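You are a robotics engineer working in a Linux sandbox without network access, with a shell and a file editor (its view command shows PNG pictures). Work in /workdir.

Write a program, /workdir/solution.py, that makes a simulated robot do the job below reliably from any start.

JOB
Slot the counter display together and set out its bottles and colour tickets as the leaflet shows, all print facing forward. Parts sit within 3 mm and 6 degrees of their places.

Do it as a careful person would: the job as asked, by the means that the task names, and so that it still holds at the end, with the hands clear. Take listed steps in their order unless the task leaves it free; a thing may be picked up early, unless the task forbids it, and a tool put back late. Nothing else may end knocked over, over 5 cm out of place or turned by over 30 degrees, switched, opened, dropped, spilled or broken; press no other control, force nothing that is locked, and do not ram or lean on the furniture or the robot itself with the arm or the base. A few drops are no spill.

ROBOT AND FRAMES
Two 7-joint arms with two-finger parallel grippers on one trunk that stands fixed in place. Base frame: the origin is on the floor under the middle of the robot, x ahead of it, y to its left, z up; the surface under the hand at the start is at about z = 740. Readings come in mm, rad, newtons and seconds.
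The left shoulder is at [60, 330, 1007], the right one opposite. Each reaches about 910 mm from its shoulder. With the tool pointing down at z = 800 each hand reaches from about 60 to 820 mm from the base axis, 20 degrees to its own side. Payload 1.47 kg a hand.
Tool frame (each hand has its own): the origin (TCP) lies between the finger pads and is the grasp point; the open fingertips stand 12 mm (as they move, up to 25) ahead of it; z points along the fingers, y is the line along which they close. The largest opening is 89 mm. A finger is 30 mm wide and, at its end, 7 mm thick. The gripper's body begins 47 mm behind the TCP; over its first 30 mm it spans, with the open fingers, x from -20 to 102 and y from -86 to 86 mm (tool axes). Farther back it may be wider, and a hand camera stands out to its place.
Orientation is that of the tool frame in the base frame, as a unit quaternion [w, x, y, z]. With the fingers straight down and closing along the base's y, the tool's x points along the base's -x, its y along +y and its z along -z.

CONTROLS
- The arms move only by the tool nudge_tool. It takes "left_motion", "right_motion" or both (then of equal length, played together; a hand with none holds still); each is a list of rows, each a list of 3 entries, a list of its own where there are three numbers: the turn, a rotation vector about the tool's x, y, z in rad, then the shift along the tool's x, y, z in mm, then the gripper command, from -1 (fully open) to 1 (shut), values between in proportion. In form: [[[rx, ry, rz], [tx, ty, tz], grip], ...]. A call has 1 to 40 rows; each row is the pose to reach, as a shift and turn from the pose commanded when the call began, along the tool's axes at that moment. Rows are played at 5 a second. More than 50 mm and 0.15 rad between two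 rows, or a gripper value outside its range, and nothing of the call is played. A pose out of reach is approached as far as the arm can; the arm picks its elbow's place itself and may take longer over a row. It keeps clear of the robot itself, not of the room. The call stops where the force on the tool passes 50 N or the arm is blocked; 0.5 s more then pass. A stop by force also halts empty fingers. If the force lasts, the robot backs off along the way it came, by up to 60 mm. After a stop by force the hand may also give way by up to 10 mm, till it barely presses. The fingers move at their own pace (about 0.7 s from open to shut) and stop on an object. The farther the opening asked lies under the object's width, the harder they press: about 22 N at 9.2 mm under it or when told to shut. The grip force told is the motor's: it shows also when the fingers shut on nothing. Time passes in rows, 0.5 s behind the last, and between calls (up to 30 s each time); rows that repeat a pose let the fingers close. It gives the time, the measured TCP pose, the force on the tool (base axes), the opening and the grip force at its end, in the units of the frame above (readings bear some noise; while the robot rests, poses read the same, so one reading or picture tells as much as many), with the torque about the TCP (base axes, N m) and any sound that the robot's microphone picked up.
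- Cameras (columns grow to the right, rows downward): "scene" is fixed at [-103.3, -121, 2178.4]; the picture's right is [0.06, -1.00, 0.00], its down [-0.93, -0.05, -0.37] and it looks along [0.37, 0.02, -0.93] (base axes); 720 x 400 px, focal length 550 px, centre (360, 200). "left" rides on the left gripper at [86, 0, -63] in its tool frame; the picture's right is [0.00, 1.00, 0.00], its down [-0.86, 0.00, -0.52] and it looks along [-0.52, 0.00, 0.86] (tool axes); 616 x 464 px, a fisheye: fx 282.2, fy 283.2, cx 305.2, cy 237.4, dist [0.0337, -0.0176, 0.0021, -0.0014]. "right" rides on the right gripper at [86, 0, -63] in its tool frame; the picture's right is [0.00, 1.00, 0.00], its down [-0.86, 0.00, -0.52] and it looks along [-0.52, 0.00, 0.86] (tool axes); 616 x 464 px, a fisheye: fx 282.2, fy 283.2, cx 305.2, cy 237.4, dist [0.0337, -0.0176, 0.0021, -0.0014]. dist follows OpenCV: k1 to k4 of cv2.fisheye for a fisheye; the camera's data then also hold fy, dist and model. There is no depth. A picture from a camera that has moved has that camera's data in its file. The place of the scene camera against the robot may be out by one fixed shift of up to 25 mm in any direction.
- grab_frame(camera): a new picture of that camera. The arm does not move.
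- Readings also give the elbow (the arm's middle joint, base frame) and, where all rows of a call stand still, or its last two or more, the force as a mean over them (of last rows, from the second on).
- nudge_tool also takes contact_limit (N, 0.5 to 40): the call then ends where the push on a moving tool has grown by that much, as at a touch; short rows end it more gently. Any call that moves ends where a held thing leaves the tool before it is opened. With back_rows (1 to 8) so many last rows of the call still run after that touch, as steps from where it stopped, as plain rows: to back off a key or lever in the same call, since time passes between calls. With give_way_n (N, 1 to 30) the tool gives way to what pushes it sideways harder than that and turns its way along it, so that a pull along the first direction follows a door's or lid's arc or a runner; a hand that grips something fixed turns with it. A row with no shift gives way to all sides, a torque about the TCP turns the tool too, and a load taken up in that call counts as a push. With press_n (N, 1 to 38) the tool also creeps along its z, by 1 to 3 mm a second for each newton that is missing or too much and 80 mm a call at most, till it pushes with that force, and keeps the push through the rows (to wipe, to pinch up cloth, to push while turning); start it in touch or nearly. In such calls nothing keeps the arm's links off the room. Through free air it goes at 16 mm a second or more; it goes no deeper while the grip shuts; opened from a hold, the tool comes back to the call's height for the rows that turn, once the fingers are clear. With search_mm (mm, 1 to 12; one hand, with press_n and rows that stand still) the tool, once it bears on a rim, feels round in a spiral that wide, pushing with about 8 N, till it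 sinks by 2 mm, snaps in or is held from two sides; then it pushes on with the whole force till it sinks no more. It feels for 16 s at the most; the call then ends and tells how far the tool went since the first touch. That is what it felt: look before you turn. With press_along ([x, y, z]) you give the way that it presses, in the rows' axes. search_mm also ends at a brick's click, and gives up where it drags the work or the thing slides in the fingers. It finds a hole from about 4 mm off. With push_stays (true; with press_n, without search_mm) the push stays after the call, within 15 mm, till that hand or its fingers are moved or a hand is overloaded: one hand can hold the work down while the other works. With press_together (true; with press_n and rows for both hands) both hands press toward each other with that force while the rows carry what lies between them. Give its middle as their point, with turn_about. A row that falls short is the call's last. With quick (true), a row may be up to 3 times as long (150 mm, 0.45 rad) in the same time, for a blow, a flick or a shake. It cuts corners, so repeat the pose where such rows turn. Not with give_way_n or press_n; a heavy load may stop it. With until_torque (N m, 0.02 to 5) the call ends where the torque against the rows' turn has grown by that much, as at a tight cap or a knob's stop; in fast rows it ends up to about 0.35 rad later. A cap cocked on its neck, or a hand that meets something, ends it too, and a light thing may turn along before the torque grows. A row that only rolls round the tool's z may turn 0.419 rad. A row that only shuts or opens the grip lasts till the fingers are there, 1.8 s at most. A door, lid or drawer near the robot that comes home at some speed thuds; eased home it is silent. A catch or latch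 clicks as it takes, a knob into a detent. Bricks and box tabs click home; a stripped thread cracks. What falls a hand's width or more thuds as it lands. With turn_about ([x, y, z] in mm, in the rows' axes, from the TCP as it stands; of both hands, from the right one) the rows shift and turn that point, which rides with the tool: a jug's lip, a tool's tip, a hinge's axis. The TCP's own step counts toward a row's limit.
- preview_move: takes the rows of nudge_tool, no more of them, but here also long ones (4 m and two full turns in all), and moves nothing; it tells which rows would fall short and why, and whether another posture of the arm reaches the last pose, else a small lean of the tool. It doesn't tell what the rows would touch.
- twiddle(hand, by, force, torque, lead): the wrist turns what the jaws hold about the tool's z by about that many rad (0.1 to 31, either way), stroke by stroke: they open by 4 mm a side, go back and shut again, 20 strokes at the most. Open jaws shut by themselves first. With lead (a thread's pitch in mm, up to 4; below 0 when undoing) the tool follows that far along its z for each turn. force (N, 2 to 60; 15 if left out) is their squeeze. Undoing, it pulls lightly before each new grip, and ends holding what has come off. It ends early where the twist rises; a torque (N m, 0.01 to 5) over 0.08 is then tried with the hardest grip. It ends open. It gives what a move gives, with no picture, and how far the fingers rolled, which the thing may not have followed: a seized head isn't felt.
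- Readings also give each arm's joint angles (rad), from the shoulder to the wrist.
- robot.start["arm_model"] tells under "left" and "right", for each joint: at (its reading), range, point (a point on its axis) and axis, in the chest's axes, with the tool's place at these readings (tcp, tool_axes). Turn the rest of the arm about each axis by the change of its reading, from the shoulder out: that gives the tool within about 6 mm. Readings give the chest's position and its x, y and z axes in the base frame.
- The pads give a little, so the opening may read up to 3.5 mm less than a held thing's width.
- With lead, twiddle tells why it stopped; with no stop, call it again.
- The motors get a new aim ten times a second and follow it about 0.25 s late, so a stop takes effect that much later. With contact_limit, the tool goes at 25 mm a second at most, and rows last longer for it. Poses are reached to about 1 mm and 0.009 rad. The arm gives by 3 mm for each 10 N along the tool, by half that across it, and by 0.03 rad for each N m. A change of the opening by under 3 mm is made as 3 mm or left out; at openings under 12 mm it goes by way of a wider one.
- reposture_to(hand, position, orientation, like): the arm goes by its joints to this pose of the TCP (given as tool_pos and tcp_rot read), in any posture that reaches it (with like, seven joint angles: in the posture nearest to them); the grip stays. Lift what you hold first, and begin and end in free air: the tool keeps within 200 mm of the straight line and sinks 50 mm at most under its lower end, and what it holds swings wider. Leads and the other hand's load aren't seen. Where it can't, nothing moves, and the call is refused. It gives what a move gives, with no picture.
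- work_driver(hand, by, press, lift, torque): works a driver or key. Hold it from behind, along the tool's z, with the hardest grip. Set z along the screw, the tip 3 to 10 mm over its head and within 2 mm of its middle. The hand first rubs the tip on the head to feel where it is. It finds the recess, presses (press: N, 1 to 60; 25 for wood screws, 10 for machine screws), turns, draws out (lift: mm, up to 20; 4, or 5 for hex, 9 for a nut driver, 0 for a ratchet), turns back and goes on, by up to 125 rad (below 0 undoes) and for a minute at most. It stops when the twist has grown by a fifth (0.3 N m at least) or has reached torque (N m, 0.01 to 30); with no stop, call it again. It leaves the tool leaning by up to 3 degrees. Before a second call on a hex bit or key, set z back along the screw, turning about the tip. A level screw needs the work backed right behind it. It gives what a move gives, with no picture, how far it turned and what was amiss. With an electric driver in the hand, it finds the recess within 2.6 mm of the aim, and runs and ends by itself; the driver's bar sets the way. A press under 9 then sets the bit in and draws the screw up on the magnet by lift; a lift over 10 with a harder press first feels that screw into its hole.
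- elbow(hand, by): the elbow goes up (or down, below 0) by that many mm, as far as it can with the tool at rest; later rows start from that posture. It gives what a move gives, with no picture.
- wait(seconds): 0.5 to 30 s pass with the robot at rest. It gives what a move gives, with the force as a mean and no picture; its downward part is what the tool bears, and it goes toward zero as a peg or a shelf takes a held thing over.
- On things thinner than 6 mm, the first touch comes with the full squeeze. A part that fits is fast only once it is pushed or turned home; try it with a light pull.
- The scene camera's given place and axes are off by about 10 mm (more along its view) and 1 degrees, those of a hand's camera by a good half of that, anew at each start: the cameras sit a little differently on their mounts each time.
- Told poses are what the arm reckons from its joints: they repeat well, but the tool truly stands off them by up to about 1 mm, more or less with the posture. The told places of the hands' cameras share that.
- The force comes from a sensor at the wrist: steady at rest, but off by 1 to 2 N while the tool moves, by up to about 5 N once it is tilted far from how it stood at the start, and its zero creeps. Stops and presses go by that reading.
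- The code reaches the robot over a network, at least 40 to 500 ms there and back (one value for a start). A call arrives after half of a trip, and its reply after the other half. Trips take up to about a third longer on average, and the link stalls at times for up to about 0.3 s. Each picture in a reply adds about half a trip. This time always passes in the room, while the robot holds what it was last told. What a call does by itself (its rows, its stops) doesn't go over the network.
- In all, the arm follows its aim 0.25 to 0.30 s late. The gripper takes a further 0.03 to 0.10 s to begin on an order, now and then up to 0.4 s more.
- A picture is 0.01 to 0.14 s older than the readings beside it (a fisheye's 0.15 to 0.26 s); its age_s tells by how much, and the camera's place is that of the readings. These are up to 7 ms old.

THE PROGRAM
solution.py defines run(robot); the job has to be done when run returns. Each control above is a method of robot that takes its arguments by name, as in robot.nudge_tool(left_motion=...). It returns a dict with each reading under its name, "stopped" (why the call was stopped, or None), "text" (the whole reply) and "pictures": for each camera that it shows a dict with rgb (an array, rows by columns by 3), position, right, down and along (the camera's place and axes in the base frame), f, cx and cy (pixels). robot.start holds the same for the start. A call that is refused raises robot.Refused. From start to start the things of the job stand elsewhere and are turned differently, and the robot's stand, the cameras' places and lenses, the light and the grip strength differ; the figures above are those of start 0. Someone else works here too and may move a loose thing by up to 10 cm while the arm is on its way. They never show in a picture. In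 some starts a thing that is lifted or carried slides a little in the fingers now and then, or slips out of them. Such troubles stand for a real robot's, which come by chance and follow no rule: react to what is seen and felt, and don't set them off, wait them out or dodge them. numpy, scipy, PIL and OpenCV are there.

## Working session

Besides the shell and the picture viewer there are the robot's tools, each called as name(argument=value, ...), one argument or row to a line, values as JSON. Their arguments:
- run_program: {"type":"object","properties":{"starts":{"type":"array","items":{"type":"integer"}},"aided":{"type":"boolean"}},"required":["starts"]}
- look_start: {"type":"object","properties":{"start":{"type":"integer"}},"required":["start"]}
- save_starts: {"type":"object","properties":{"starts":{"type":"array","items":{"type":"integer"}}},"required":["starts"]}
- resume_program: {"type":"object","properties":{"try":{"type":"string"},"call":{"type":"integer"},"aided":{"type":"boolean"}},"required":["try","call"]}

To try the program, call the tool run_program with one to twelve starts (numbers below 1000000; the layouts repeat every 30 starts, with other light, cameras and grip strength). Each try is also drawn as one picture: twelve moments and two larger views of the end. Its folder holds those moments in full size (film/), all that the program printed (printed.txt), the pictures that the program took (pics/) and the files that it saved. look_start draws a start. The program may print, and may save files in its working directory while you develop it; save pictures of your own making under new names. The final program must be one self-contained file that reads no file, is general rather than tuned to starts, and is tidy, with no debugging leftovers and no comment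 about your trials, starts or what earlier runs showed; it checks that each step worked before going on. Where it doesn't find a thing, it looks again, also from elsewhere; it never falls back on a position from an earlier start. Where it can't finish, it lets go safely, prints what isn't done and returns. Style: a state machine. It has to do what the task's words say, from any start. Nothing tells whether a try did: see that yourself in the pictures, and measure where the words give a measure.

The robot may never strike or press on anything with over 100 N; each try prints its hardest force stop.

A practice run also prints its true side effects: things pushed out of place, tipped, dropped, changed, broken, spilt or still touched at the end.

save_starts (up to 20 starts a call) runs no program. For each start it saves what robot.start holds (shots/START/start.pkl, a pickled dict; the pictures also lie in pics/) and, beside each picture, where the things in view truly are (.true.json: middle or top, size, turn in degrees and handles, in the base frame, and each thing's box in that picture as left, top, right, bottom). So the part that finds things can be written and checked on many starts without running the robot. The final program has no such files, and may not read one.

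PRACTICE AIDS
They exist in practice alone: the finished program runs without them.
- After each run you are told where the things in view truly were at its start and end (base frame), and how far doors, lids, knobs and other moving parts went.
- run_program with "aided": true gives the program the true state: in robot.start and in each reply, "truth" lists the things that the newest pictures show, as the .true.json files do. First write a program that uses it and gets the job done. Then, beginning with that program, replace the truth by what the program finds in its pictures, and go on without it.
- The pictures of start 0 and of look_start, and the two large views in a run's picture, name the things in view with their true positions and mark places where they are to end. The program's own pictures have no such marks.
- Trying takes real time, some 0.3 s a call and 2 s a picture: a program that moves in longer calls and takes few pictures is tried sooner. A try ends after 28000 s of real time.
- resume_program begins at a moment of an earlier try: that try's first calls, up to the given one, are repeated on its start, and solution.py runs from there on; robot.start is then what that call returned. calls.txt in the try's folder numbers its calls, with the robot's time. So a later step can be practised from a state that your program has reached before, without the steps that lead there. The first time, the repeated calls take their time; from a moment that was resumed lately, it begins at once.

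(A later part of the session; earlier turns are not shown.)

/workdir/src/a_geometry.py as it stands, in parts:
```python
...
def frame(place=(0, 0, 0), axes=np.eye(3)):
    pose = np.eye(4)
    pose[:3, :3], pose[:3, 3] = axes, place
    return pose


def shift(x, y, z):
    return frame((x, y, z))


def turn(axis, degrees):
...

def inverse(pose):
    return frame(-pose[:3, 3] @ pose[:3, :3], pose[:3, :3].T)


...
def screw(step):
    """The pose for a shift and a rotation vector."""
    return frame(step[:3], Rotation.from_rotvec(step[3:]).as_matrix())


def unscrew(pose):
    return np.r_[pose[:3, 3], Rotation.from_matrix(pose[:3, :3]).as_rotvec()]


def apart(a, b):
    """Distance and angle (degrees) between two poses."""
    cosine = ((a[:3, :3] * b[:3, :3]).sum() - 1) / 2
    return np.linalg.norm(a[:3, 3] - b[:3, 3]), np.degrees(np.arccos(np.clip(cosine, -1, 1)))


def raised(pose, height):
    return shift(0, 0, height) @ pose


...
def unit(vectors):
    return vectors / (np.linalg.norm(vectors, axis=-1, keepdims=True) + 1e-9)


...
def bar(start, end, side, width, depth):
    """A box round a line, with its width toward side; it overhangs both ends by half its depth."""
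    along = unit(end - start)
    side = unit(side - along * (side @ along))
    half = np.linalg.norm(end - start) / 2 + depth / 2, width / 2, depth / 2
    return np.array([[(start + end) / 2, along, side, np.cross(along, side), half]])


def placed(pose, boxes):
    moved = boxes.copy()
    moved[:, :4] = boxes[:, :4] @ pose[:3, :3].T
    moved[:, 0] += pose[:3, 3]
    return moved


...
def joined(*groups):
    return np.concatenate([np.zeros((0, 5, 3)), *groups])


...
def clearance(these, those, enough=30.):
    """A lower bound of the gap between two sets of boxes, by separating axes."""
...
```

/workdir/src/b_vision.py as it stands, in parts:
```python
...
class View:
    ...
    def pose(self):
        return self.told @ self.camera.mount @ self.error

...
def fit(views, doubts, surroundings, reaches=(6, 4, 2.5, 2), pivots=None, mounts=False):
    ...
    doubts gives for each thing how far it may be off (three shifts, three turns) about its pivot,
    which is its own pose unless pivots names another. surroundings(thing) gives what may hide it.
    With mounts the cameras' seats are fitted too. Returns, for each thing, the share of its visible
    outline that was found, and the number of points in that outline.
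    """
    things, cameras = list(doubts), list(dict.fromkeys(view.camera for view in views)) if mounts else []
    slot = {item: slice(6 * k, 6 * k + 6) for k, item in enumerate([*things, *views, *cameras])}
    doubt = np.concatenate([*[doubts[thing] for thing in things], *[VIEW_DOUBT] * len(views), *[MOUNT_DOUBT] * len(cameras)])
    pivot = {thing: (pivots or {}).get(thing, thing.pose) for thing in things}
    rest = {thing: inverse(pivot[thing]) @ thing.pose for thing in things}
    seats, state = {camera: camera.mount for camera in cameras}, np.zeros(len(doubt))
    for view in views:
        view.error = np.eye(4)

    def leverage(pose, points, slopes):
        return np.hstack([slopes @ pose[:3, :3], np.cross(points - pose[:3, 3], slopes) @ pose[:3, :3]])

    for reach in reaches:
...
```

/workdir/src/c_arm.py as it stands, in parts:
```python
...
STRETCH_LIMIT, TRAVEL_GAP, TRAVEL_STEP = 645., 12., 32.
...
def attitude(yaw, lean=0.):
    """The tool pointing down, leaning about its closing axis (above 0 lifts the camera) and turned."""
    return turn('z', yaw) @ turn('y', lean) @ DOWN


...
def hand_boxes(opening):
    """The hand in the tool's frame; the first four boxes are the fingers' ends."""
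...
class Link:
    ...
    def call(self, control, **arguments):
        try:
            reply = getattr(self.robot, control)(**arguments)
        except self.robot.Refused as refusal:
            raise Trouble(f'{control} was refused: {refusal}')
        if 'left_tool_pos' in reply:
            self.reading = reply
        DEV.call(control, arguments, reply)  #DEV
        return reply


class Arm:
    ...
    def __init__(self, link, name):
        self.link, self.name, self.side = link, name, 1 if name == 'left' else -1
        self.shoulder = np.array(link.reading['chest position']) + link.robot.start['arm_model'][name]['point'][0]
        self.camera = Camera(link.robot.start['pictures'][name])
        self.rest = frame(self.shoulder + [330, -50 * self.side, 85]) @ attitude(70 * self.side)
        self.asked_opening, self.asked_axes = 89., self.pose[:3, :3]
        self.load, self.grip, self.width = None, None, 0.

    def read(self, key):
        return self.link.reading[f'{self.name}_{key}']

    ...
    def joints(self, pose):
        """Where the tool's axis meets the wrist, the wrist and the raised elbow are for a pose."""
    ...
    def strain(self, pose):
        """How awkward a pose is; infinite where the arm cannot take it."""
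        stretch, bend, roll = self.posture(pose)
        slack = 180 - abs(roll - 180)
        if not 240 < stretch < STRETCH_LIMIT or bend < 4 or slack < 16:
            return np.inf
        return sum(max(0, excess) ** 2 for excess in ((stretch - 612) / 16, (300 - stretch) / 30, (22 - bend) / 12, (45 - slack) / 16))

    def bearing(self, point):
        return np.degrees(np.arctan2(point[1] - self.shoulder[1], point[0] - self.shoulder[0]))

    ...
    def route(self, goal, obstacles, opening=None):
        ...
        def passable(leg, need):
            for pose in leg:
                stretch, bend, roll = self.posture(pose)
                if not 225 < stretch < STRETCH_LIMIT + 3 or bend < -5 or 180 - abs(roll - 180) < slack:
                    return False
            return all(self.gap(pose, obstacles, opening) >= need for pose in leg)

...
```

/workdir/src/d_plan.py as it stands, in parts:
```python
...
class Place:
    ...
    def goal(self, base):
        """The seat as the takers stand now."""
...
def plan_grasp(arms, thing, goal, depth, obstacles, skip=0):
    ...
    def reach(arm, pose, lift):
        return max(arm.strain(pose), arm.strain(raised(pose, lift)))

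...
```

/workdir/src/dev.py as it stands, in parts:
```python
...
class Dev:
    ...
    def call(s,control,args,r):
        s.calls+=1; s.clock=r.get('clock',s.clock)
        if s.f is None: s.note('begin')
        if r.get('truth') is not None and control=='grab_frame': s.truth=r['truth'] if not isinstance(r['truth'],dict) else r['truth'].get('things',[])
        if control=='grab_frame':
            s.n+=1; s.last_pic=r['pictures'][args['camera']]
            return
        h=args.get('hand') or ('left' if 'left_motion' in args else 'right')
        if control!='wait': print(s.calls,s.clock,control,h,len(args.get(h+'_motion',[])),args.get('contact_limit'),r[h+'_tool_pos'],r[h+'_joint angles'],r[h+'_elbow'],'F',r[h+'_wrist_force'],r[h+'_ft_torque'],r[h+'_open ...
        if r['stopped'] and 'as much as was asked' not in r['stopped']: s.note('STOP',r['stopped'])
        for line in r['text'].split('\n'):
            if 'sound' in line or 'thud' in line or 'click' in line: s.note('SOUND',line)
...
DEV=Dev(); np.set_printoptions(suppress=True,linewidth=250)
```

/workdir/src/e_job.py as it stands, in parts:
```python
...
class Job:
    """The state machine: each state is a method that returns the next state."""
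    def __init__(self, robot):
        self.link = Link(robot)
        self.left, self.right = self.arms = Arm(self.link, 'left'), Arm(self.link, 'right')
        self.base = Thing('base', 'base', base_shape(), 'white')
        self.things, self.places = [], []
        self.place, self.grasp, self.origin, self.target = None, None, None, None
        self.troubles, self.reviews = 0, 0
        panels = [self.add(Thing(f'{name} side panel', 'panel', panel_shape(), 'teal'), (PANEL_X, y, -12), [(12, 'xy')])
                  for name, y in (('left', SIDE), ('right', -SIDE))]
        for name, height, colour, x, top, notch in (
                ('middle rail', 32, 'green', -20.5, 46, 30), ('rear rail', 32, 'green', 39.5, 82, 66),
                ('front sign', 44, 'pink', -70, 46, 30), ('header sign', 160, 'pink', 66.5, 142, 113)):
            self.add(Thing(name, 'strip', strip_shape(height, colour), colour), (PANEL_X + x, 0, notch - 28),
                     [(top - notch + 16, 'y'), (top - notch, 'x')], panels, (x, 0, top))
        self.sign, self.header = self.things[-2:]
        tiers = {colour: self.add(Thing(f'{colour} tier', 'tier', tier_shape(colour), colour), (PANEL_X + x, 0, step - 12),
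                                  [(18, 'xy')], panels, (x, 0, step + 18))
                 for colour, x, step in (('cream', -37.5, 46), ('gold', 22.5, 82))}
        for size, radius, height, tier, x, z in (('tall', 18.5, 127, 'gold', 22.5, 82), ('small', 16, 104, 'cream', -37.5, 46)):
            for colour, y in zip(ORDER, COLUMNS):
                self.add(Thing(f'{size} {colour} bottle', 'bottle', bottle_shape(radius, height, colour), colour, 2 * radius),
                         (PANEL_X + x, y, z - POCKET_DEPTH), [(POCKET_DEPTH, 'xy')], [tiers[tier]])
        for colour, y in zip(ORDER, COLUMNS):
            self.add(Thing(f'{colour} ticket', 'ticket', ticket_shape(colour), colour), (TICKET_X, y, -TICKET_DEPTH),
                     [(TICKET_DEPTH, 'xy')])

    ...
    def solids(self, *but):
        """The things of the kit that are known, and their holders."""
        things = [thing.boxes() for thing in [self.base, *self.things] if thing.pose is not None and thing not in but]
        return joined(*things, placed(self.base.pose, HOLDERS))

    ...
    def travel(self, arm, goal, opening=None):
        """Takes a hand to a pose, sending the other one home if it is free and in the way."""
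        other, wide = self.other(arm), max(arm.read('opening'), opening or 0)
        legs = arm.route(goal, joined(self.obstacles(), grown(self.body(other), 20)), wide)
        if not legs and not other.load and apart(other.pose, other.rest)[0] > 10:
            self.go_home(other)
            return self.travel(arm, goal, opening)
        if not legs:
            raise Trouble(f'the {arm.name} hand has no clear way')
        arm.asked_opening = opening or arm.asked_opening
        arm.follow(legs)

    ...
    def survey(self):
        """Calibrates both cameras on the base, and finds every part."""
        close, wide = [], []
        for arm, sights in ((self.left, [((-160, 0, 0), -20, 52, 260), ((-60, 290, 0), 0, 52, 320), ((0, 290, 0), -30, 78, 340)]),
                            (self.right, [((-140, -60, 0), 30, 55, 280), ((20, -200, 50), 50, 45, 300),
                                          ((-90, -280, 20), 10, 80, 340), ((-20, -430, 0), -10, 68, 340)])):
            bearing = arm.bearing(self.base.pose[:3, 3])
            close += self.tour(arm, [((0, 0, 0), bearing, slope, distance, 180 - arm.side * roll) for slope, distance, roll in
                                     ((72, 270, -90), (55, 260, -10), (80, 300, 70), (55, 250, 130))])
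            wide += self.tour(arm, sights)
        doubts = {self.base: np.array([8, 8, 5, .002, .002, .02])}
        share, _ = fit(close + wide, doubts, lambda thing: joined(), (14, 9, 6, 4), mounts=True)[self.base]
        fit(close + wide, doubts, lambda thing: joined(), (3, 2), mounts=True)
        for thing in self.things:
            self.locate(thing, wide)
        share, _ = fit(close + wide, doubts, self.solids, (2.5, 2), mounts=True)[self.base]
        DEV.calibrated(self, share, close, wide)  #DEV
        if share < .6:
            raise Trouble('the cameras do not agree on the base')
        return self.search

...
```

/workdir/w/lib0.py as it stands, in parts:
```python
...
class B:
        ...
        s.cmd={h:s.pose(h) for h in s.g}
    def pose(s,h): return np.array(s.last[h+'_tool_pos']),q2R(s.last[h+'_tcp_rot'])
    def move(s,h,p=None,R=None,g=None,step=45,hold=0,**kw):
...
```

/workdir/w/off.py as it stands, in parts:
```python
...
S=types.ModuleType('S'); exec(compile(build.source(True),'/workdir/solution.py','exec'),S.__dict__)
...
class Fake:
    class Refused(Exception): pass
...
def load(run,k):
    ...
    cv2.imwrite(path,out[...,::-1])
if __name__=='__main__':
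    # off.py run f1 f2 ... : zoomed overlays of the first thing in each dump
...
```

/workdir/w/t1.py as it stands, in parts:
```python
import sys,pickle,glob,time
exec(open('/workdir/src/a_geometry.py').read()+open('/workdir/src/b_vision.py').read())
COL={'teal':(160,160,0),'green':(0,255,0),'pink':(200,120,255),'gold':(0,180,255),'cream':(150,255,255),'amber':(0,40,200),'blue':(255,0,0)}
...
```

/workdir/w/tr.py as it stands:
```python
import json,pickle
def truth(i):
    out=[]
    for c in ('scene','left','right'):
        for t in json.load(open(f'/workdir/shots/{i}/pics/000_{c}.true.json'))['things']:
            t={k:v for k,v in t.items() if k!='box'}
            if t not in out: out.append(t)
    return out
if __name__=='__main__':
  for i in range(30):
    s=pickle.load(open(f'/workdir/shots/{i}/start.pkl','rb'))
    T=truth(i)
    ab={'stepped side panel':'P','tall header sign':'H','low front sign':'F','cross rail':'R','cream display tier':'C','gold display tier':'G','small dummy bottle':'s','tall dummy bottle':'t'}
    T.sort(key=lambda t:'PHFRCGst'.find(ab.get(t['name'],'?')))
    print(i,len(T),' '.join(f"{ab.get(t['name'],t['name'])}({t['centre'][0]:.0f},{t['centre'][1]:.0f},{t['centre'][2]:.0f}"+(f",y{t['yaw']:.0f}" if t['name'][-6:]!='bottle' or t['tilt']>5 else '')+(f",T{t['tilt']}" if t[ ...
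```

```bash
cd /workdir; cut -c1-200 runs/013_start0/log.txt | awk '$1>1015 && $1<1140' | grep -v "recover\|TROUBLE there is no way\|== approach" | head -40; awk '$1>=564 && $1<=576' runs/013_start0/calls.log | cut -c1-330; echo; awk '$1>=435 && $1<=462' runs/013_start0/calls.log | cut -c1-200; cd w; python off.py 013 35 36 37
```

```text
1015.2 #524 plan amber ticket 23 []
1017.5 #526 plan amber ticket 23 []
1019.9 #528 plan blue ticket 21 [(np.float64(3.3), 'right', [-3.0, 0.0, 41.0], 0, 0, 15, 0)]
1021.0 #529 TROUBLE the right hand has no clear way
1023.5 #531 plan blue ticket 21 [(np.float64(3.3), 'right', [-3.0, 0.0, 41.0], 0, 0, 15, 0)]
1024.6 #532 TROUBLE the right hand has no clear way
1027.1 #534 plan blue ticket 21 [(np.float64(3.3), 'right', [-3.0, 0.0, 41.0], 0, 0, 15, 0)]
1028.3 #535 TROUBLE the right hand has no clear way
1030.7 #537 plan blue ticket 21 [(np.float64(3.3), 'right', [-3.0, 0.0, 41.0], 0, 0, 15, 0)]
1036.0 #540 f39 hover 1 0.76 moved [ 0.1 -0.1 -0.2] [-0.1 -0.5  0.5] [-170.4   99.1  -18.8] r[-0.1 -1.8  0. ] 
1043.1 #544 closed 33.9 34 [-0.8, -0.6, 3.0]
1057.8 #549 TROUBLE the left arm did not get through: it fell short
1067.7 #556 f40 held 2 0.84 moved [ 1.   0.1 -1.5] [ 0.  -1.8  0. ] 
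1078.6 #562   low -2.5 [0. 0. 0.]  [ 0.3 -0.6 -2.4] [ 2. -2.  4.] [-0.5, -0.3, 0.1] [0.06, -0.06, 0.01]
1079.7 #564 f41 held 1 0.64 moved [-0.3 -0.1 -0.1] [-0.  -0.1 -0. ] 
1087.5 #571 f42 inspect 2 0.0 moved [1.  0.6 3.1] [-0.1  0.2 -0.2] [-517.3   67.7  -31.8] r[-0.  0.  0.] 
1087.5 #571 == search blue ticket real 1613
1111.7 #576 STOP stopped in row 10 (right hand): the arm was blocked (hand on something outside); the commanded pose is now the measured one
1111.7 #576 TROUBLE the right arm did not get through: stopped in row 10 (right hand): the arm was blocked (hand on something outside); the commanded pose is now the measured one
1117.1 #578 == search blue ticket real 1639
1122.7 #579 STOP stopped in row 22 (right hand): the force on the tool passed its limit at 60 N (the readings are from after the stop); the commanded pose is now the measured one
1122.7 #579 TROUBLE the right arm did not get through: stopped in row 22 (right hand): the force on the tool passed its limit at 60 N (the readings are from after the stop); the commanded pose is now 
1128.9 #581 == search blue ticket real 1650
1134.5 #582 STOP stopped in row 22 (right hand): the force on the tool passed its limit at 59 N (the readings are from after the stop); the commanded pose is now the measured one
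1134.5 #582 TROUBLE the right arm did not get through: stopped in row 22 (right hand): the force on the tool passed its limit at 59 N (the readings are from after the stop); the commanded pose is now 
565 1081.8 nudge_tool right 4 None [426.7, 23.4, 795.1] [0.511, 0.325, 0.29, 2.251, -0.841, 0.452, -1.627] [176.0, -248.0, 1268.9] F [-0.5, -0.5, 0.0] [0.08, -0.06, 0.02] 45.1 None
566 1083.5 nudge_tool right 5 6 [426.7, 23.5, 811.8] [0.492, 0.283, 0.318, 2.257, -0.782, 0.48, -1.681] [166.1, -254.1, 1274.1] F [-0.1, -0.2, -0.4] [0.05, -0.03, 0.01] 45.1 None
567 1085.0 nudge_tool right 4 6 [426.4, 23.2, 829.2] [0.475, 0.239, 0.344, 2.262, -0.719, 0.508, -1.735] [156.1, -261.0, 1280.0] F [-0.3, -0.2, 0.0] [0.05, -0.03, 0.0] 45.1 None
568 1086.3 nudge_tool right 3 6 [426.6, 23.4, 840.3] [0.464, 0.213, 0.358, 2.262, -0.681, 0.527, -1.77] [150.1, -263.9, 1282.8] F [-0.4, -0.1, -0.3] [0.02, -0.05, 0.0] 45.1 None
572 1096.4 nudge_tool left 38 None [353.1, 238.2, 1092.3] [0.74, -0.71, -0.398, 2.271, -0.072, 1.438, -1.056] [-40.0, 449.1, 1261.0] F [0.6, 1.0, 0.5] [-0.11, 0.08, -0.01] 24.0 None
573 1098.9 nudge_tool left 9 None [389.7, 279.7, 1091.8] [0.834, -0.574, -0.492, 2.133, -0.255, 1.527, -1.497] [-2.1, 436.1, 1278.0] F [0.2, 0.6, 0.3] [-0.08, 0.02, 0.02] 24.0 None
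574 1100.6 reposture_to left 0 None [389.6, 279.3, 1092.3] [0.169, -0.485, -0.012, 2.14, -0.007, 1.487, -1.761] [-29.1, 345.9, 1291.0] F [0.3, 0.9, 0.6] [-0.12, 0.05, 0.02] 24.0 None
575 1108.3 nudge_tool right 33 None [123.3, -429.2, 1057.0] [-0.101, -1.398, -0.422, 2.524, -0.23, 1.977, -1.613] [-220.9, -323.2, 1105.0] F [-0.4, -0.6, 0.4] [0.09, -0.04, -0.01] 45.1 None
576 1111.7 nudge_tool right 16 None [12.4, -578.9, 1056.3] [-0.267, -1.326, -0.873, 2.173, -0.496, 1.979, -1.515] [-217.0, -296.1, 1109.9] F [-0.5, -0.6, 0.0] [0.1, -0.06, 0.01] 45.1 stopped in row 10 (right hand): the arm was blocked (hand on something outside); the commanded pose is now the measured one

435 804.6 nudge_tool left 4 10 [463.2, 312.1, 791.4] [0.271, 0.117, -0.222, 2.487, 0.049, 0.543, -1.566] [144.9, 317.9, 1292.2] F [0.6, 0.7, -1.0] [-0.07, 0.07, 0.01] 16.3 None
436 809.4 nudge_tool left 20 None [520.2, 21.2, 876.4] [0.593, 0.372, -0.003, 1.824, 0.002, 0.948, -0.984] [188.9, 243.0, 1261.0] F [0.1, 1.0, -0.6] [-0.11, -0.01, 0.01] 16.3 None
437 810.7 nudge_tool left 3 3 [520.4, 21.2, 866.3] [0.592, 0.387, -0.002, 1.834, 0.0, 0.923, -0.984] [192.2, 240.9, 1258.8] F [0.3, 1.0, -1.1] [-0.12, 0.01, 0.02] 16.3 None
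438 819.0 nudge_tool right 36 None [425.8, -112.5, 1187.3] [0.606, -0.445, 0.084, 1.998, -0.333, 1.223, -2.307] [-8.0, -370.8, 1294.0] F [-0.6, -0.1, 0.2] [0.05, -0.05, 0.02] 16.8 None
439 822.7 nudge_tool right 15 None [416.3, -105.3, 986.7] [0.531, -0.476, 0.143, 2.628, -0.613, 0.564, -2.018] [-20.0, -368.1, 1291.0] F [-0.9, 0.0, 0.2] [0.03, -0.09, 0.01] 16.8 None
442 831.1 nudge_tool right 30 None [447.9, -184.6, 1052.3] [0.307, -0.026, -0.4, 2.011, 0.805, 1.642, -2.168] [105.0, -337.1, 1300.9] F [-0.6, -0.3, 0.3] [0.03, -0.06, -0.1] 16.8 None
443 834.2 nudge_tool right 12 None [449.5, -191.2, 900.0] [0.25, 0.229, -0.4, 2.208, 1.0, 1.477, -2.52] [175.1, -322.0, 1281.2] F [-0.6, -0.2, 0.4] [-0.01, -0.06, -0.1] 16.8 None
448 840.0 nudge_tool left 9 None [521.3, 21.8, 858.1] [0.592, 0.396, -0.002, 1.845, -0.002, 0.897, -0.976] [193.7, 239.9, 1257.0] F [0.2, 0.9, -0.8] [-0.09, 0.0, 0.02] 16.3 None
449 841.3 nudge_tool left 3 2.5 [522.0, 20.8, 853.5] [0.592, 0.408, 0.0, 1.843, -0.002, 0.888, -0.976] [197.0, 238.1, 1254.9] F [0.1, 0.9, -0.9] [-0.09, -0.01, 0.02] 16.3 None
450 842.2 nudge_tool left 1 2.5 [521.5, 20.8, 850.8] [0.592, 0.41, 0.0, 1.848, -0.002, 0.881, -0.974] [197.0, 238.1, 1254.9] F [0.0, 1.0, -1.0] [-0.11, -0.03, 0.02] 16.3 None
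451 843.9 nudge_tool left 5 2.5 [521.6, 21.2, 846.9] [0.59, 0.415, 0.0, 1.852, -0.002, 0.871, -0.976] [197.8, 236.9, 1253.8] F [0.1, 1.0, -1.0] [-0.11, -0.01, 0.02] 16.3 None
452 845.8 nudge_tool left 6 2.5 [521.9, 21.4, 833.3] [0.588, 0.438, 0.002, 1.861, -0.003, 0.84, -0.976] [202.9, 235.0, 1249.9] F [0.2, 1.1, -1.1] [-0.14, 0.0, 0.02] 16.3 None
453 847.6 nudge_tool left 6 2.5 [522.0, 21.3, 830.4] [0.586, 0.443, 0.002, 1.862, -0.002, 0.834, -0.977] [203.9, 234.2, 1248.9] F [0.3, 1.0, 0.0] [-0.14, 0.03, 0.01] 16.3 stopped in row 6 (left hand):
456 850.8 nudge_tool left 4 None [521.8, 21.4, 830.4] [0.586, 0.443, 0.002, 1.862, -0.002, 0.834, -0.977] [203.9, 234.2, 1248.9] F [0.1, 1.1, 0.3] [-0.16, 0.01, 0.02] 24.0 None
457 852.5 nudge_tool left 5 6 [521.7, 21.5, 846.3] [0.585, 0.417, 0.005, 1.852, -0.003, 0.871, -0.976] [199.1, 238.0, 1254.0] F [0.1, 0.8, 0.4] [-0.12, 0.01, 0.01] 24.0 None
458 854.1 nudge_tool left 4 6 [521.9, 21.4, 865.1] [0.583, 0.389, 0.007, 1.834, -0.003, 0.915, -0.976] [192.9, 242.1, 1257.8] F [-0.1, 1.3, 0.4] [-0.2, -0.02, 0.01] 24.0 None
459 855.4 nudge_tool left 3 6 [521.6, 21.6, 875.1] [0.581, 0.374, 0.009, 1.826, -0.003, 0.939, -0.976] [190.1, 244.0, 1261.0] F [0.1, 0.9, 0.2] [-0.13, 0.0, 0.01] 24.0 None
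```

View /workdir/w/a.png

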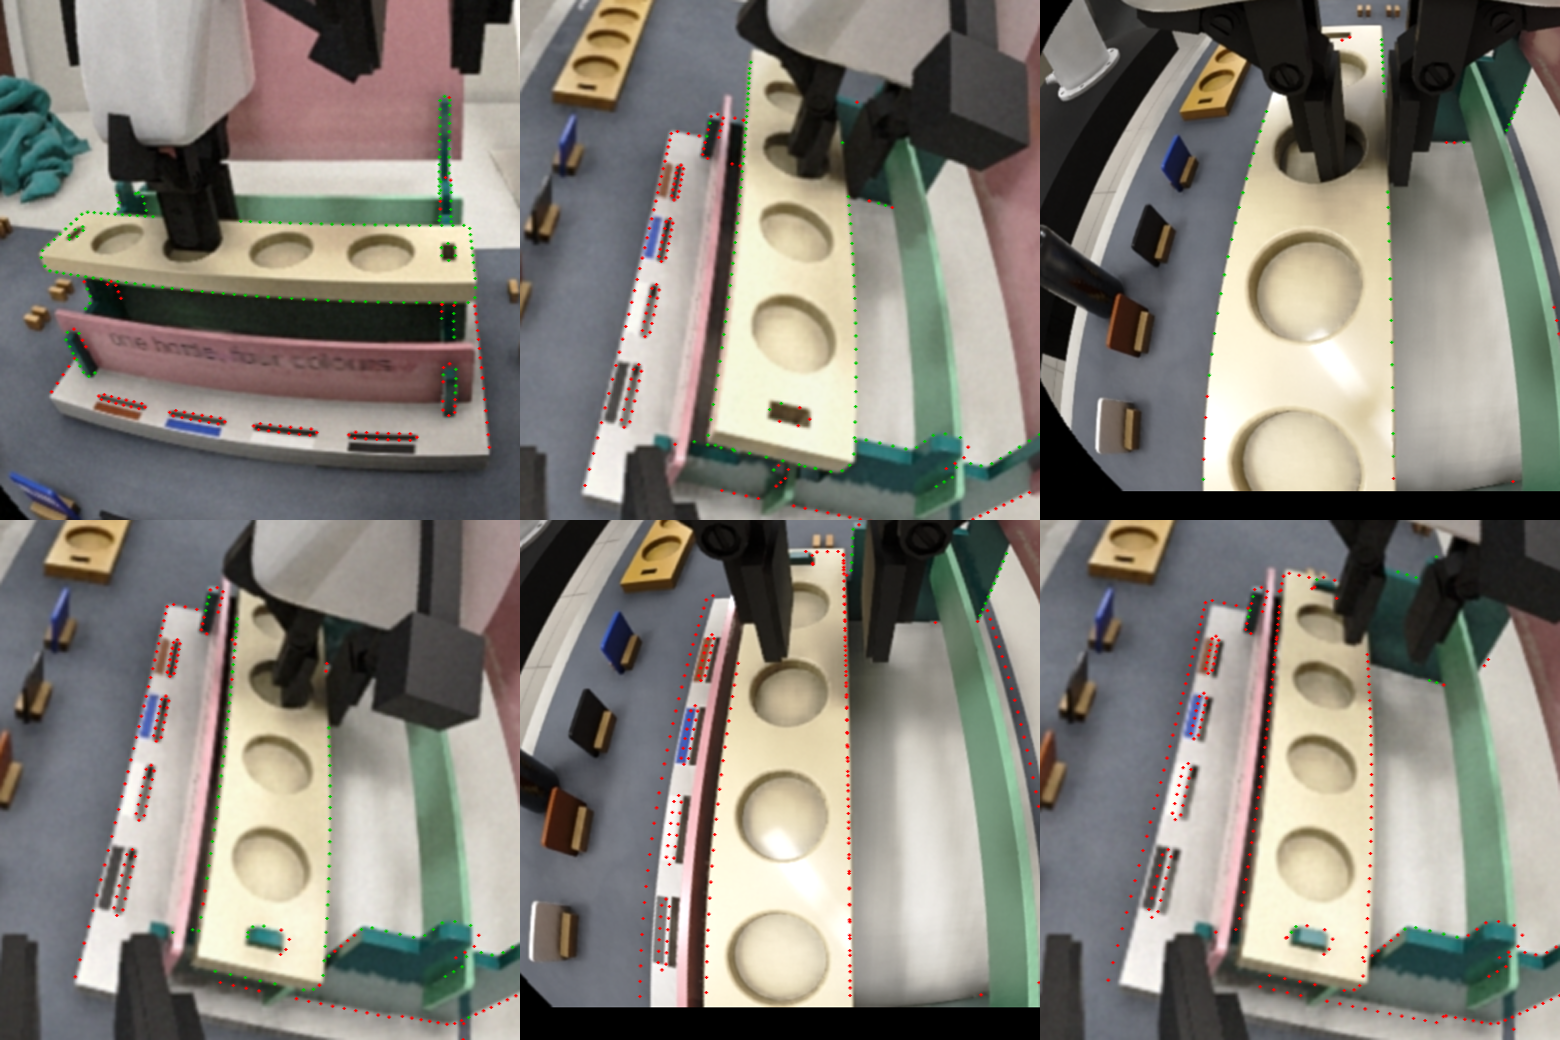

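```bash
cd /workdir; python - <<'E'
p='src/a_geometry.py'; s=open(p).read()
s=s.replace("""def inverse(pose):
    return frame(-pose[:3, 3] @ pose[:3, :3], pose[:3, :3].T)
""","""def inverse(pose):
    return np.linalg.inv(pose)
""")
open(p,'w').write(s)
p='src/b_vision.py'; s=open(p).read()
s=s.replace("rest = {thing: inverse(pivot[thing]) @ thing.pose for thing in things}","rest = {thing: screw(unscrew(inverse(pivot[thing]) @ thing.pose)) for thing in things}")
s=s.replace("pivot = {thing: (pivots or {}).get(thing, thing.pose) for thing in things}","pivot = {thing: screw(unscrew((pivots or {}).get(thing, thing.pose))) for thing in things}")
open(p,'w').write(s)
E
python - <<'E'
import pickle
s=pickle.load(open('/workdir/shots/0/start.pkl','rb'))
m=s['arm_model']
for k in m['left']: print(k,m['left'][k])
print(m['right']['point'],m['right']['axis'],m['right']['at'])
E
python w/tr.py | cut -c1-420 | sed -n '2p;4p;7p;9p'; grep -h "yaw" shots/1/pics/000_scene.true.json | python -c "
import json,sys
for t in json.load(sys.stdin)['things']:
    if t['tilt']>10: print(t)"
```

```text
at [0.12182, 0.0918, 0.403, 1.69489, -0.037, 1.36293, -2.61014]
range [[-3.05433, 3.05433], [-2.02458, 2.05949], [-3.05433, 3.05433], [-0.05236, 3.15905], [-3.05433, 3.05433], [-1.65806, 3.10669], [-3.05433, 3.05433]]
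point [[60.0, 330.0, 0.0], [60.0, 330.0, 0.0], [86.6, 326.7, 291.8], [131.9, 300.5, 287.3], [436.1, 125.2, 292.3], [436.1, 125.2, 292.3], [501.6, 86.7, 195.2]]
axis [[0.0, 0.0, -1.0], [0.1215, 0.9926, 0.0], [-0.0909, 0.0111, -0.9958], [0.4994, 0.8656, -0.0359], [-0.8437, 0.4953, 0.2068], [0.5063, 0.8624, 0.0002], [0.0004, -0.0004, 1.0]]
slides [False, False, False, False, False, False, False]
tcp [501.6, 86.8, 45.4]
tool_axes [[-1.0, -0.0006, 0.0004], [-0.0006, 1.0, 0.0004], [-0.0004, 0.0004, -1.0]]
[[60.0, -330.0, 0.0], [60.0, -330.0, 0.0], [25.3, -499.1, 236.8], [68.6, -478.2, 258.0], [350.7, -269.9, 275.9], [350.7, -269.9, 275.9], [407.3, -219.2, 179.0]] [[0.0, 0.0, 1.0], [-0.9796, 0.2009, 0.0], [-0.1183, -0.5771, 0.808], [-0.5542, 0.7136, 0.4285], [0.7355, 0.6609, -0.1492], [-0.6685, 0.7437, -0.0011], [0.0011, -0.0005, -1.0]] [1.36851, -0.62989, -0.81437, 2.20069, -0.44925, 1.42052, -2.4096]
1 16 P(702,-75,819,y-90) P(702,-121,819,y-90) H(775,385,828,y-90,T2) F(740,385,770,y-90) R(702,385,764,y-90) R(664,385,764,y-90) C(598,385,754,y-90) G(509,395,754,y-84) s(557,16,800) s(501,-65,800) s(564,-302,800) s(779,-312,800) t(677,-272,812) t(742,-193,812) t(563,-189,812) t(585,-412,758,y172,T91)
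3 16 P(652,-25,819,y-90) P(652,-71,819,y-90) H(726,435,828,y-90,T2) F(690,435,770,y-90) R(652,435,764,y-90) R(614,435,764,y-90) C(808,368,746,y89) G(466,435,754,y-90) s(524,-31,800) s(468,-77,800) s(619,-207,800) s(452,-191,800) t(706,-293,812) t(657,-132,812) t(560,-164,812) t(734,-218,812)
6 16 P(602,-25,819,y-90) P(602,-71,819,y-90) H(676,435,828,y-90,T2) F(640,435,770,y-90) R(602,435,764,y-90) R(564,435,764,y-90) C(498,435,754,y-90) G(372,215,754,y-87) s(474,-31,800) s(408,-31,800) s(671,-261,800) s(505,-249,800) t(610,-227,812) t(684,-115,812) t(373,-155,812) t(407,-220,812)
8 16 P(652,-25,819,y-90) P(652,-71,819,y-90) H(725,435,828,y-90,T2) F(690,435,770,y-90) R(652,435,764,y-90) R(614,435,764,y-90) C(548,435,754,y-90) G(466,435,754,y-90) s(528,-49,800) s(462,-3,800) s(597,-348,756,y0,T90) s(523,-150,800) t(439,-212,812) t(655,-119,812) t(509,-231,812) t(742,-250,812)
{'name': 'tall dummy bottle', 'centre': [585.0, -412.0, 758.0], 'size': [37.0, 37.0, 127.0], 'yaw': 172.0, 'tilt': 91, 'foot_top_z': [732.0, 783.0], 'box': [480, 233, 525, 263]}
```

```bash
cd /workdir; cat > w/sim.py <<'E'
"""kinematic stand-in: python sim.py layouts..  (planner + routes on truth, no vision)"""
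from off import *
import time,itertools
from tr import truth
from scipy.spatial.transform import Rotation as R
class Kin:
    def __init__(s,m,chest):
        s.at=np.array(m['at']); s.range=np.array(m['range']); s.pt=np.array(m['point'])+chest; s.ax=S.unit(np.array(m['axis']))
        s.T0=S.screw(S.unscrew(S.frame(np.array(m['tcp'])+chest,np.array(m['tool_axes']).T))); s.q=s.at.copy(); s.cmd=s.T0.copy(); s.open=88.8
    def fk(s,q):
        T=np.eye(4); P=[];A=[]
        Rs=R.from_rotvec(s.ax*(q-s.at)[:,None]).as_matrix()
        for i in range(7):
            P.append(T[:3,:3]@s.pt[i]+T[:3,3]); A.append(T[:3,:3]@s.ax[i]); T=T@S.frame(s.pt[i]-Rs[i]@s.pt[i],Rs[i])
        return T@s.T0,np.array(P),np.array(A)
    def step(s,goal,n=4):
        for _ in range(n):
            T,P,A=s.fk(s.q); e=np.r_[(goal[:3,3]-T[:3,3])/300,R.from_matrix(goal[:3,:3]@T[:3,:3].T).as_rotvec()]
            if np.linalg.norm(e)<3e-4: break
            J=np.vstack([np.cross(A,T[:3,3]-P).T/300,A.T]); dq=J.T@np.linalg.solve(J@J.T+1e-5*np.eye(6),e)
            s.q=np.clip(s.q+dq*min(1,.25/abs(dq).max()),s.range[:,0],s.range[:,1])
class Sim(Fake):
    def __init__(s,i):
        Fake.__init__(s,i); c=np.array(s.start['chest position']); s.k={h:Kin(s.start['arm_model'][h],c) for h in('left','right')}; s.clock=0; s.J=None; s.worst={}; s.maxsw=0
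    def reply(s,stopped=None):
        r={'stopped':stopped,'text':'','clock':s.clock,'chest position':s.start['chest position']}
        for h,k in s.k.items():
            T,P,A=k.fk(k.q); x,y,z,w=R.from_matrix(T[:3,:3]).as_quat()
            r.update({h+'_tool_pos':T[:3,3].round(1).tolist(),h+'_tcp_rot':[w,x,y,z],h+'_joint angles':k.q.round(3).tolist(),h+'_elbow':P[3].round().tolist(),h+'_opening':k.open,h+'_wrist_force':[0,0,0],h+'_ft_torque':[0,0,0]})
        return r
    def check(s,h):
        J=s.J; k=s.k[h]; T,P,A=k.fk(k.q); arm=getattr(J,h)
        if J.base.pose is None: return
        real=S.joined(S.bar(P[6]-100*T[:3,2],P[4],A[5],140,92),S.bar(P[4],P[3],A[3],125,95),S.bar(P[3],P[0],A[1],130,110))
        o=s.k['left' if h=='right' else 'right']; T2,P2,A2=o.fk(o.q)
        oth=S.joined(S.placed(T2,S.hand_boxes(o.open)),S.bar(P2[6]-100*T2[:3,2],P2[4],A2[5],140,92),S.bar(P2[4],P2[3],A2[3],125,95),S.bar(P2[3],P2[0],A2[1],130,110))
        hand=S.placed(T,S.hand_boxes(k.open))
        for name,g in (('wall',S.clearance(S.joined(real,hand),S.placed(J.base.pose,S.joined(S.WALL,S.LEAFLET)))),('link',S.clearance(real,J.solids(arm.load))),('arms',S.clearance(S.joined(real,hand),oth)),('limit',100*min((k.q-k.range[:,0]).min(),(k.range[:,1]-k.q).min()))):
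            if g<s.worst.get(name,(30,))[0]: s.worst[name]=(round(float(g)),h,J.place.thing.name if J.place else '',s.state)
        s.maxsw=max(s.maxsw,np.linalg.norm(arm.joints(T)[2]-P[3]))
    def nudge_tool(s,left_motion=None,right_motion=None,**o):
        h='left' if left_motion else 'right'; rows=left_motion or right_motion; k=s.k[h]; prev=np.zeros(6); J=s.J; stop=None; base=k.cmd
        assert len(rows)<=40
        for n,(r,t,g) in enumerate(rows):
            x=np.r_[t,r]; d=S.apart(S.screw(prev),S.screw(x)); prev=x
            if d[0]>50 or np.radians(d[1])>.15: raise s.Refused(f'row too long {d}')
        for n,(r,t,g) in enumerate(rows):
            k.cmd=S.screw(S.unscrew(base@S.screw(np.r_[t,r]))); arm=getattr(J,h)
            if arm.load and s.state=='insert':
                low=(k.cmd@S.inverse(arm.grip))[2,3]-J.target[2,3]
                if low<0: k.cmd=S.raised(k.cmd,-low); stop='as much as was asked'
            k.step(k.cmd); s.clock+=.2; want=(1-g)/2*89
            k.open=max(want,J.grasp.width) if want<1 else want
            if n%2==0 or n==len(rows)-1: s.check(h)
            if stop: break
        k.cmd=k.fk(k.q)[0]; s.clock+=.7
        return s.reply(stop)
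    def wait(s,seconds): s.clock+=seconds; return s.reply()
    def preview_move(s,**a): return s.reply()
    def reposture_to(s,hand,position,orientation,like):
        k=s.k[hand]; w,x,y,z=orientation; k.cmd=S.frame(position,R.from_quat([x,y,z,w]).as_matrix()); k.q=np.array(like); k.step(k.cmd,60); s.clock+=2; return s.reply()
def true_poses(J,i):
    T=truth(i); rng=np.random.default_rng(i); by=lambda n:[t for t in T if t['name']==n]
    P=sorted(by('stepped side panel'),key=lambda t:-t['centre'][1]); base=S.shift(P[0]['centre'][0]-20,P[0]['centre'][1]+170,766); out={}
    def put(name,t,yaw=0,h=None):
        th=[x for x in J.things if x.name==name][0]; A=S.turn('z',yaw)
        if t['tilt']>45: A=S.turn('z',-90+(t['yaw']+90)%180-90)@S.turn('y',90)
        elif 'header' in name: A=S.turn('y',-t['tilt'])
        out[name]=S.shift(*t['centre'])@A@S.shift(0,0,-th.shape.height/2)
    put('left side panel',P[0]); put('right side panel',P[1])
    for n,t in zip(('middle rail','rear rail'),sorted(by('cross rail'),key=lambda t:t['centre'][0])): put(n,t)
    put('front sign',by('low front sign')[0]); put('header sign',by('tall header sign')[0])
    for c in('cream','gold'): t=by(c+' display tier')[0]; put(c+' tier',t,(t['yaw']+180)%180-90)
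    for z in('tall','small'):
        for c,t in zip(rng.permutation(S.ORDER),by(z+' dummy bottle')):
            if t['tilt']>45: t=dict(t,yaw=t['yaw']+90)
            put(f'{z} {c} bottle',t)
    for c,h in zip(rng.permutation(S.ORDER),S.TICKET_HOLDERS): out[c+' ticket']=base@h
    return base,out
class SJ(S.Job):
    def snap(s,*arms): s.link.robot.clock+=1; return [None]*len(arms)
    def find_base(s):
        focus=np.array([580,50,766.]); assert s.look(s.left,focus,s.left.bearing(focus),62,420)
        s.base.pose=s.truth[0]; return s.survey
    def locate(s,thing,views): thing.pose=s.truth[1][thing.name]
    def confirm(s,thing,views): return .9
    def measure_held(s,views):
        if not views: S.DEV.note('NOVIEW')
        return .9
    def best_fit(s,*a,**k): return .9
    def look(s,arm,focus,*a):
        v=S.Job.look(s,arm,focus,*a)
        if not v: S.DEV.note('nolook',arm.name,s.link.robot.state,s.place.thing.name if s.place else '',focus.round(),np.round(a))
        return v
    def review(s): return s.stop
S.fit=lambda views,doubts,*a,**k:{t:(.9,100) for t in doubts}
S.likeliest=lambda *a:[]
def run(i,verbose=False):
    rob=Sim(i); J=SJ(rob); rob.J=J; J.truth=true_poses(J,i); D=S.DEV; log=[]
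    for n in('call','views','fitted','lowered','calibrated','found','finish','dump'): setattr(D,n,lambda *a,**k:None)
    def state(job,st): rob.state=st.__name__
    def note(*a):
        if verbose or a[0] in('TROUBLE','nolook','NOVIEW') or (a[0]=='plan' and (not a[3] or a[3][0][0]>8)):
            l=' '.join(str(x) for x in a).replace('np.float64','')
            if a[0]=='TROUBLE': l+=f' [{rob.state}: {J.place.thing.name if J.place else ""}]'
            if l not in log or verbose: log.append(l); print('  ',l,flush=True)
    D.state=state; D.note=note; S.print=lambda *a:None; t=time.time()
    J.run()
    print(f'L{i}',J.truth[0][:2,3],'undone',[t.name for t in J.things if not t.done],'troubles',J.troubles,'clock',round(rob.clock),'cpu',round(time.time()-t),'swivel',round(rob.maxsw),{k:v for k,v in rob.worst.items() if v[0]<12},flush=True)
    return J
if __name__=='__main__':
    for i in sys.argv[1:]:
        if i!='v': run(int(i),'v' in sys.argv)
E
cd w; OMP_NUM_THREADS=1 timeout 550 python sim.py 0 v 2>&1 | grep -v "closed\|misfit" | cut -c1-200
```

```text
   plan left side panel 99 [((0.4), 'right', [20.0, 0.0, 85.0], 180, 180, 10, 0)]
   plan right side panel 71 [((0.1), 'right', [20.0, 0.0, 73.0], 180, 180, 10, 0)]
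   plan middle rail 576 [((0.5), 'left', [0.0, 0.0, 35.0], 90, 90, 0, 0)]
   plan rear rail 545 [((1.6), 'left', [0.0, 2.0, 33.0], 90, 90, 10, 0)]
   plan header sign 518 [((0.0), 'left', [0.0, 0.0, 145.0], 90, 90, 0, 0)]
   plan front sign 466 [((0.2), 'left', [0.0, 0.0, 37.0], 90, 90, 0, 0)]
   plan header sign 617 [((0.1), 'left', [0.0, 2.0, 132.0], 90, 90, 10, 0)]
   plan cream tier 48 [((1.4), 'left', [16.0, 26.0, 30.0], 90, 90, 0, 0)]
   plan gold tier 56 [((12.1), 'right', [-19.0, -26.0, 30.0], -90, -90, 0, 0)]
   TROUBLE the right hand has no clear way [approach: gold tier]
   plan gold tier 56 [((12.1), 'right', [-19.0, -26.0, 30.0], -90, -90, 0, 0)]
   TROUBLE the right hand has no clear way [approach: gold tier]
   plan gold tier 56 [((12.1), 'right', [-19.0, -26.0, 30.0], -90, -90, 0, 0)]
   TROUBLE the right hand has no clear way [approach: gold tier]
   plan gold tier 56 [((12.1), 'right', [-19.0, -26.0, 30.0], -90, -90, 0, 0)]
   TROUBLE the right hand has no clear way [approach: gold tier]
   plan gold tier 56 [((12.1), 'right', [-19.0, -26.0, 30.0], -90, -90, 0, 0)]
   TROUBLE the right hand has no clear way [approach: gold tier]
   plan gold tier 56 [((12.1), 'right', [-19.0, -26.0, 30.0], -90, -90, 0, 0)]
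   TROUBLE the right hand has no clear way [approach: gold tier]
   plan gold tier 56 [((12.1), 'right', [-19.0, -26.0, 30.0], -90, -90, 0, 0)]
   TROUBLE the right hand has no clear way [approach: gold tier]
   plan small amber bottle 7728 [((0.0), 'left', [2.0, 1.0, 113.0], 30, 30, 12, 0)]
   plan small blue bottle 5232 [((0.0), 'right', [0.0, 3.0, 113.0], 90, 90, 12, 0)]
   plan small white bottle 6504 [((0.0), 'left', [3.0, 1.0, 113.0], 15, 15, 12, 0)]
   TROUBLE the left hand has no clear way [approach: small white bottle]
   plan small white bottle 6504 [((0.0), 'left', [3.0, 1.0, 113.0], 15, 15, 12, 0)]
   TROUBLE the left hand has no clear way [approach: small white bottle]
   plan small white bottle 6504 [((0.0), 'left', [3.0, 1.0, 113.0], 15, 15, 12, 0)]
   TROUBLE the left hand has no clear way [approach: small white bottle]
   plan small white bottle 6504 [((0.0), 'left', [3.0, 1.0, 113.0], 15, 15, 12, 0)]
   TROUBLE the left hand has no clear way [approach: small white bottle]
   plan small white bottle 6504 [((0.0), 'left', [3.0, 1.0, 113.0], 15, 15, 12, 0)]
   TROUBLE the left hand has no clear way [approach: small white bottle]
   plan small white bottle 6504 [((0.0), 'left', [3.0, 1.0, 113.0], 15, 15, 12, 0)]
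   TROUBLE the left hand has no clear way [approach: small white bottle]
   plan small white bottle 6504 [((0.0), 'left', [3.0, 1.0, 113.0], 15, 15, 12, 0)]
   TROUBLE the left hand has no clear way [approach: small white bottle]
   plan small black bottle 6744 [((0.0), 'left', [3.0, 1.0, 113.0], 15, 15, 12, 0)]
   TROUBLE the left hand has no clear way [approach: small black bottle]
   plan small black bottle 6744 [((0.0), 'left', [3.0, 1.0, 113.0], 15, 15, 12, 0)]
   TROUBLE the left hand has no clear way [approach: small black bottle]
   plan small black bottle 6744 [((0.0), 'left', [3.0, 1.0, 113.0], 15, 15, 12, 0)]
   TROUBLE the left hand has no clear way [approach: small black bottle]
   plan small black bottle 6744 [((0.0), 'left', [3.0, 1.0, 113.0], 15, 15, 12, 0)]
   TROUBLE the left hand has no clear way [approach: small black bottle]
   plan small black bottle 6744 [((0.0), 'left', [3.0, 1.0, 113.0], 15, 15, 12, 0)]
   TROUBLE the left hand has no clear way [approach: small black bottle]
   plan small black bottle 6744 [((0.0), 'left', [3.0, 1.0, 113.0], 15, 15, 12, 0)]
   TROUBLE the left hand has no clear way [approach: small black bottle]
   plan small black bottle 6744 [((0.0), 'left', [3.0, 1.0, 113.0], 15, 15, 12, 0)]
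   TROUBLE the left hand has no clear way [approach: small black bottle]
   plan amber ticket 23 [((14.4), 'right', [-7.0, 0.0, 42.0], 0, 0, 30, 0)]
   plan blue ticket 21 [((4.4), 'right', [-3.0, 0.0, 41.0], 0, 0, 15, 0)]
   plan white ticket 21 [((8.4), 'left', [-7.0, 0.0, 42.0], 0, 0, 30, 0)]
   plan black ticket 23 [((13.9), 'left', [-7.0, 0.0, 42.0], 0, 0, 30, 0)]
   nolook right align black ticket [448. -83. 778.] [ 20  36 180]
L0 [532.  -5.] undone ['gold tier', 'tall amber bottle', 'tall blue bottle', 'tall white bottle', 'tall black bottle', 'small white bottle', 'small black bottle'] troubles 21 clock 983 cpu 31 swivel 5
```

```bash
cd /workdir; python - <<'E'
p='src/c_arm.py'; s=open(p).read()
s=s.replace("self.rest = frame(self.shoulder + [330, -50 * self.side, 85]) @ attitude(70 * self.side)","self.rest = frame(self.shoulder + [255, 0, 100]) @ attitude(75 * self.side)")
s=s.replace("if not 240 < stretch < STRETCH_LIMIT or","if not 160 < stretch < STRETCH_LIMIT or").replace("(300 - stretch) / 30","(260 - stretch) / 40").replace("if not 225 < stretch < STRETCH_LIMIT + 3","if not 155 < stretch < STRETCH_LIMIT + 3")
open(p,'w').write(s)
p='src/d_plan.py'; s=open(p).read()
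s=s.replace("        return max(arm.strain(pose), arm.strain(raised(pose, lift)))","        return max(arm.strain(pose), arm.strain(raised(pose, lift))) + (max(0, -arm.side * pose[1, 3]) / 130) ** 2")
open(p,'w').write(s)
E
cat > w/all.sh <<'E'
cd /workdir/w; export OMP_NUM_THREADS=1 OPENBLAS_NUM_THREADS=1
L="${@:-$(seq 0 29)}"
echo $L | tr ' ' '\n' | xargs -P2 -I{} sh -c 'timeout 400 python sim.py {} > /tmp/sim_{}.txt 2>&1'
for i in $L; do grep -v "plan .* ticket .*\[((" /tmp/sim_$i.txt | cut -c1-330; done
E
bash w/all.sh 0 1 2 3 6 7 8 9
```

```text
   plan gold tier 56 [((12.5), 'left', [-19.0, -26.0, 30.0], 90, 90, 0, 0)]
L0 [532.  -5.] undone [] troubles 0 clock 1308 cpu 33 swivel 548 {'arms': (11, 'right', 'header sign', 'align'), 'limit': (0, 'right', 'white ticket', 'align')}
   plan header sign 468 [((16.6), 'left', [0.0, 96.0, 127.0], 94, 90, 72, 4)]
   plan gold tier 32 [((12.3), 'left', [-19.0, 26.0, 30.0], 96, 90, 0, 0)]
   nolook left align tall black bottle [ 672. -305.  760.] [-20  36 220]
L1 [682.  95.] undone [] troubles 0 clock 1322 cpu 31 swivel 310 {}
   nolook right align front sign [621.  -5. 812.] [ 72  36 270]
   plan header sign 483 [((12.0), 'left', [0.0, 96.0, 127.0], 90, 90, 72, 0)]
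   plan gold tier 32 [((15.0), 'left', [-19.0, 78.0, 30.0], -97, -90, 0, 0)]
   TROUBLE the right hand has no clear way [carry: tall black bottle]
   TROUBLE the left hand has no clear way back [approach: small amber bottle]
   TROUBLE the left hand has no clear way back [recover: small amber bottle]
L2 [682.  -5.] undone ['tall black bottle', 'small amber bottle', 'small blue bottle', 'small white bottle', 'small black bottle', 'amber ticket', 'blue ticket', 'white ticket', 'black ticket'] troubles 60 clock 762 cpu 36 swivel 356 {}
   nolook right align left side panel [641. 257. 778.] [ 72  36 230]
   nolook right align middle rail [621. 145. 812.] [ 72  36 270]
   TROUBLE the right arm did not get through: it fell short [align: header sign]
L3 [632. 145.] undone ['header sign', 'cream tier', 'gold tier', 'tall amber bottle', 'tall blue bottle', 'tall white bottle', 'tall black bottle', 'small amber bottle', 'small blue bottle', 'small white bottle', 'small black bottle', 'amber ticket', 'blue ticket', 'white ticket', 'black ticket'] troubles 15 clock 547 cpu 20 swi
   plan gold tier 64 [((12.2), 'left', [-19.0, -26.0, 30.0], 93, 90, 0, 0)]
   TROUBLE the left hand has no clear way [carry: tall blue bottle]
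   nolook right align tall blue bottle [ 373. -155.  760.] [ 72  36 220]
   TROUBLE the right hand has no clear way [carry: amber ticket]
   nolook left align amber ticket [422.  54. 770.] [-20  36 180]
   TROUBLE the right hand has no clear way [approach: white ticket]
   TROUBLE the right hand has no clear way [approach: black ticket]
L6 [582. 145.] undone ['tall blue bottle', 'amber ticket'] troubles 21 clock 1363 cpu 43 swivel 526 {'wall': (-125, 'right', '', 'survey'), 'limit': (0, 'right', 'tall amber bottle', 'align')}
   plan gold tier 42 [((14.0), 'left', [19.0, 26.0, 30.0], 90, -90, 0, 0)]
   TROUBLE the left hand has no clear way [approach: small amber bottle]
   TROUBLE the right hand has no clear way [approach: amber ticket]
   nolook left align black ticket [398.  17. 778.] [-20  36 180]
L7 [482.  95.] undone ['small amber bottle'] troubles 8 clock 1304 cpu 39 swivel 483 {'limit': (6, 'left', 'amber ticket', 'align'), 'wall': (-56, 'right', 'front sign', 'approach'), 'arms': (-4, 'right', 'amber ticket', 'take')}
   nolook right align left side panel [641. 257. 778.] [ 72  36 230]
   plan right side panel 108 [((8.3), 'left', [-12.0, 0.0, 87.0], 180, 180, 40, 0)]
   plan gold tier 32 [((11.9), 'left', [-19.0, -26.0, 30.0], 90, 90, 0, 0)]
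   TROUBLE the right hand has no clear way [carry: tall white bottle]
   TROUBLE the left hand has no clear way back [approach: tall black bottle]
   TROUBLE the left hand has no clear way back [recover: tall black bottle]
L8 [632. 145.] undone ['tall white bottle', 'tall black bottle', 'small amber bottle', 'small blue bottle', 'small white bottle', 'small black bottle', 'amber ticket', 'blue ticket', 'white ticket', 'black ticket'] troubles 60 clock 837 cpu 52 swivel 426 {'wall': (-100, 'right', '', 'survey'), 'limit': (0, 'right', 'front sign',
   plan gold tier 56 [((14.4), 'left', [19.0, -26.0, 30.0], 95, -90, 0, 0)]
L9 [482. -55.] undone [] troubles 0 clock 1356 cpu 36 swivel 539 {'limit': (0, 'right', 'amber ticket', 'align')}
```

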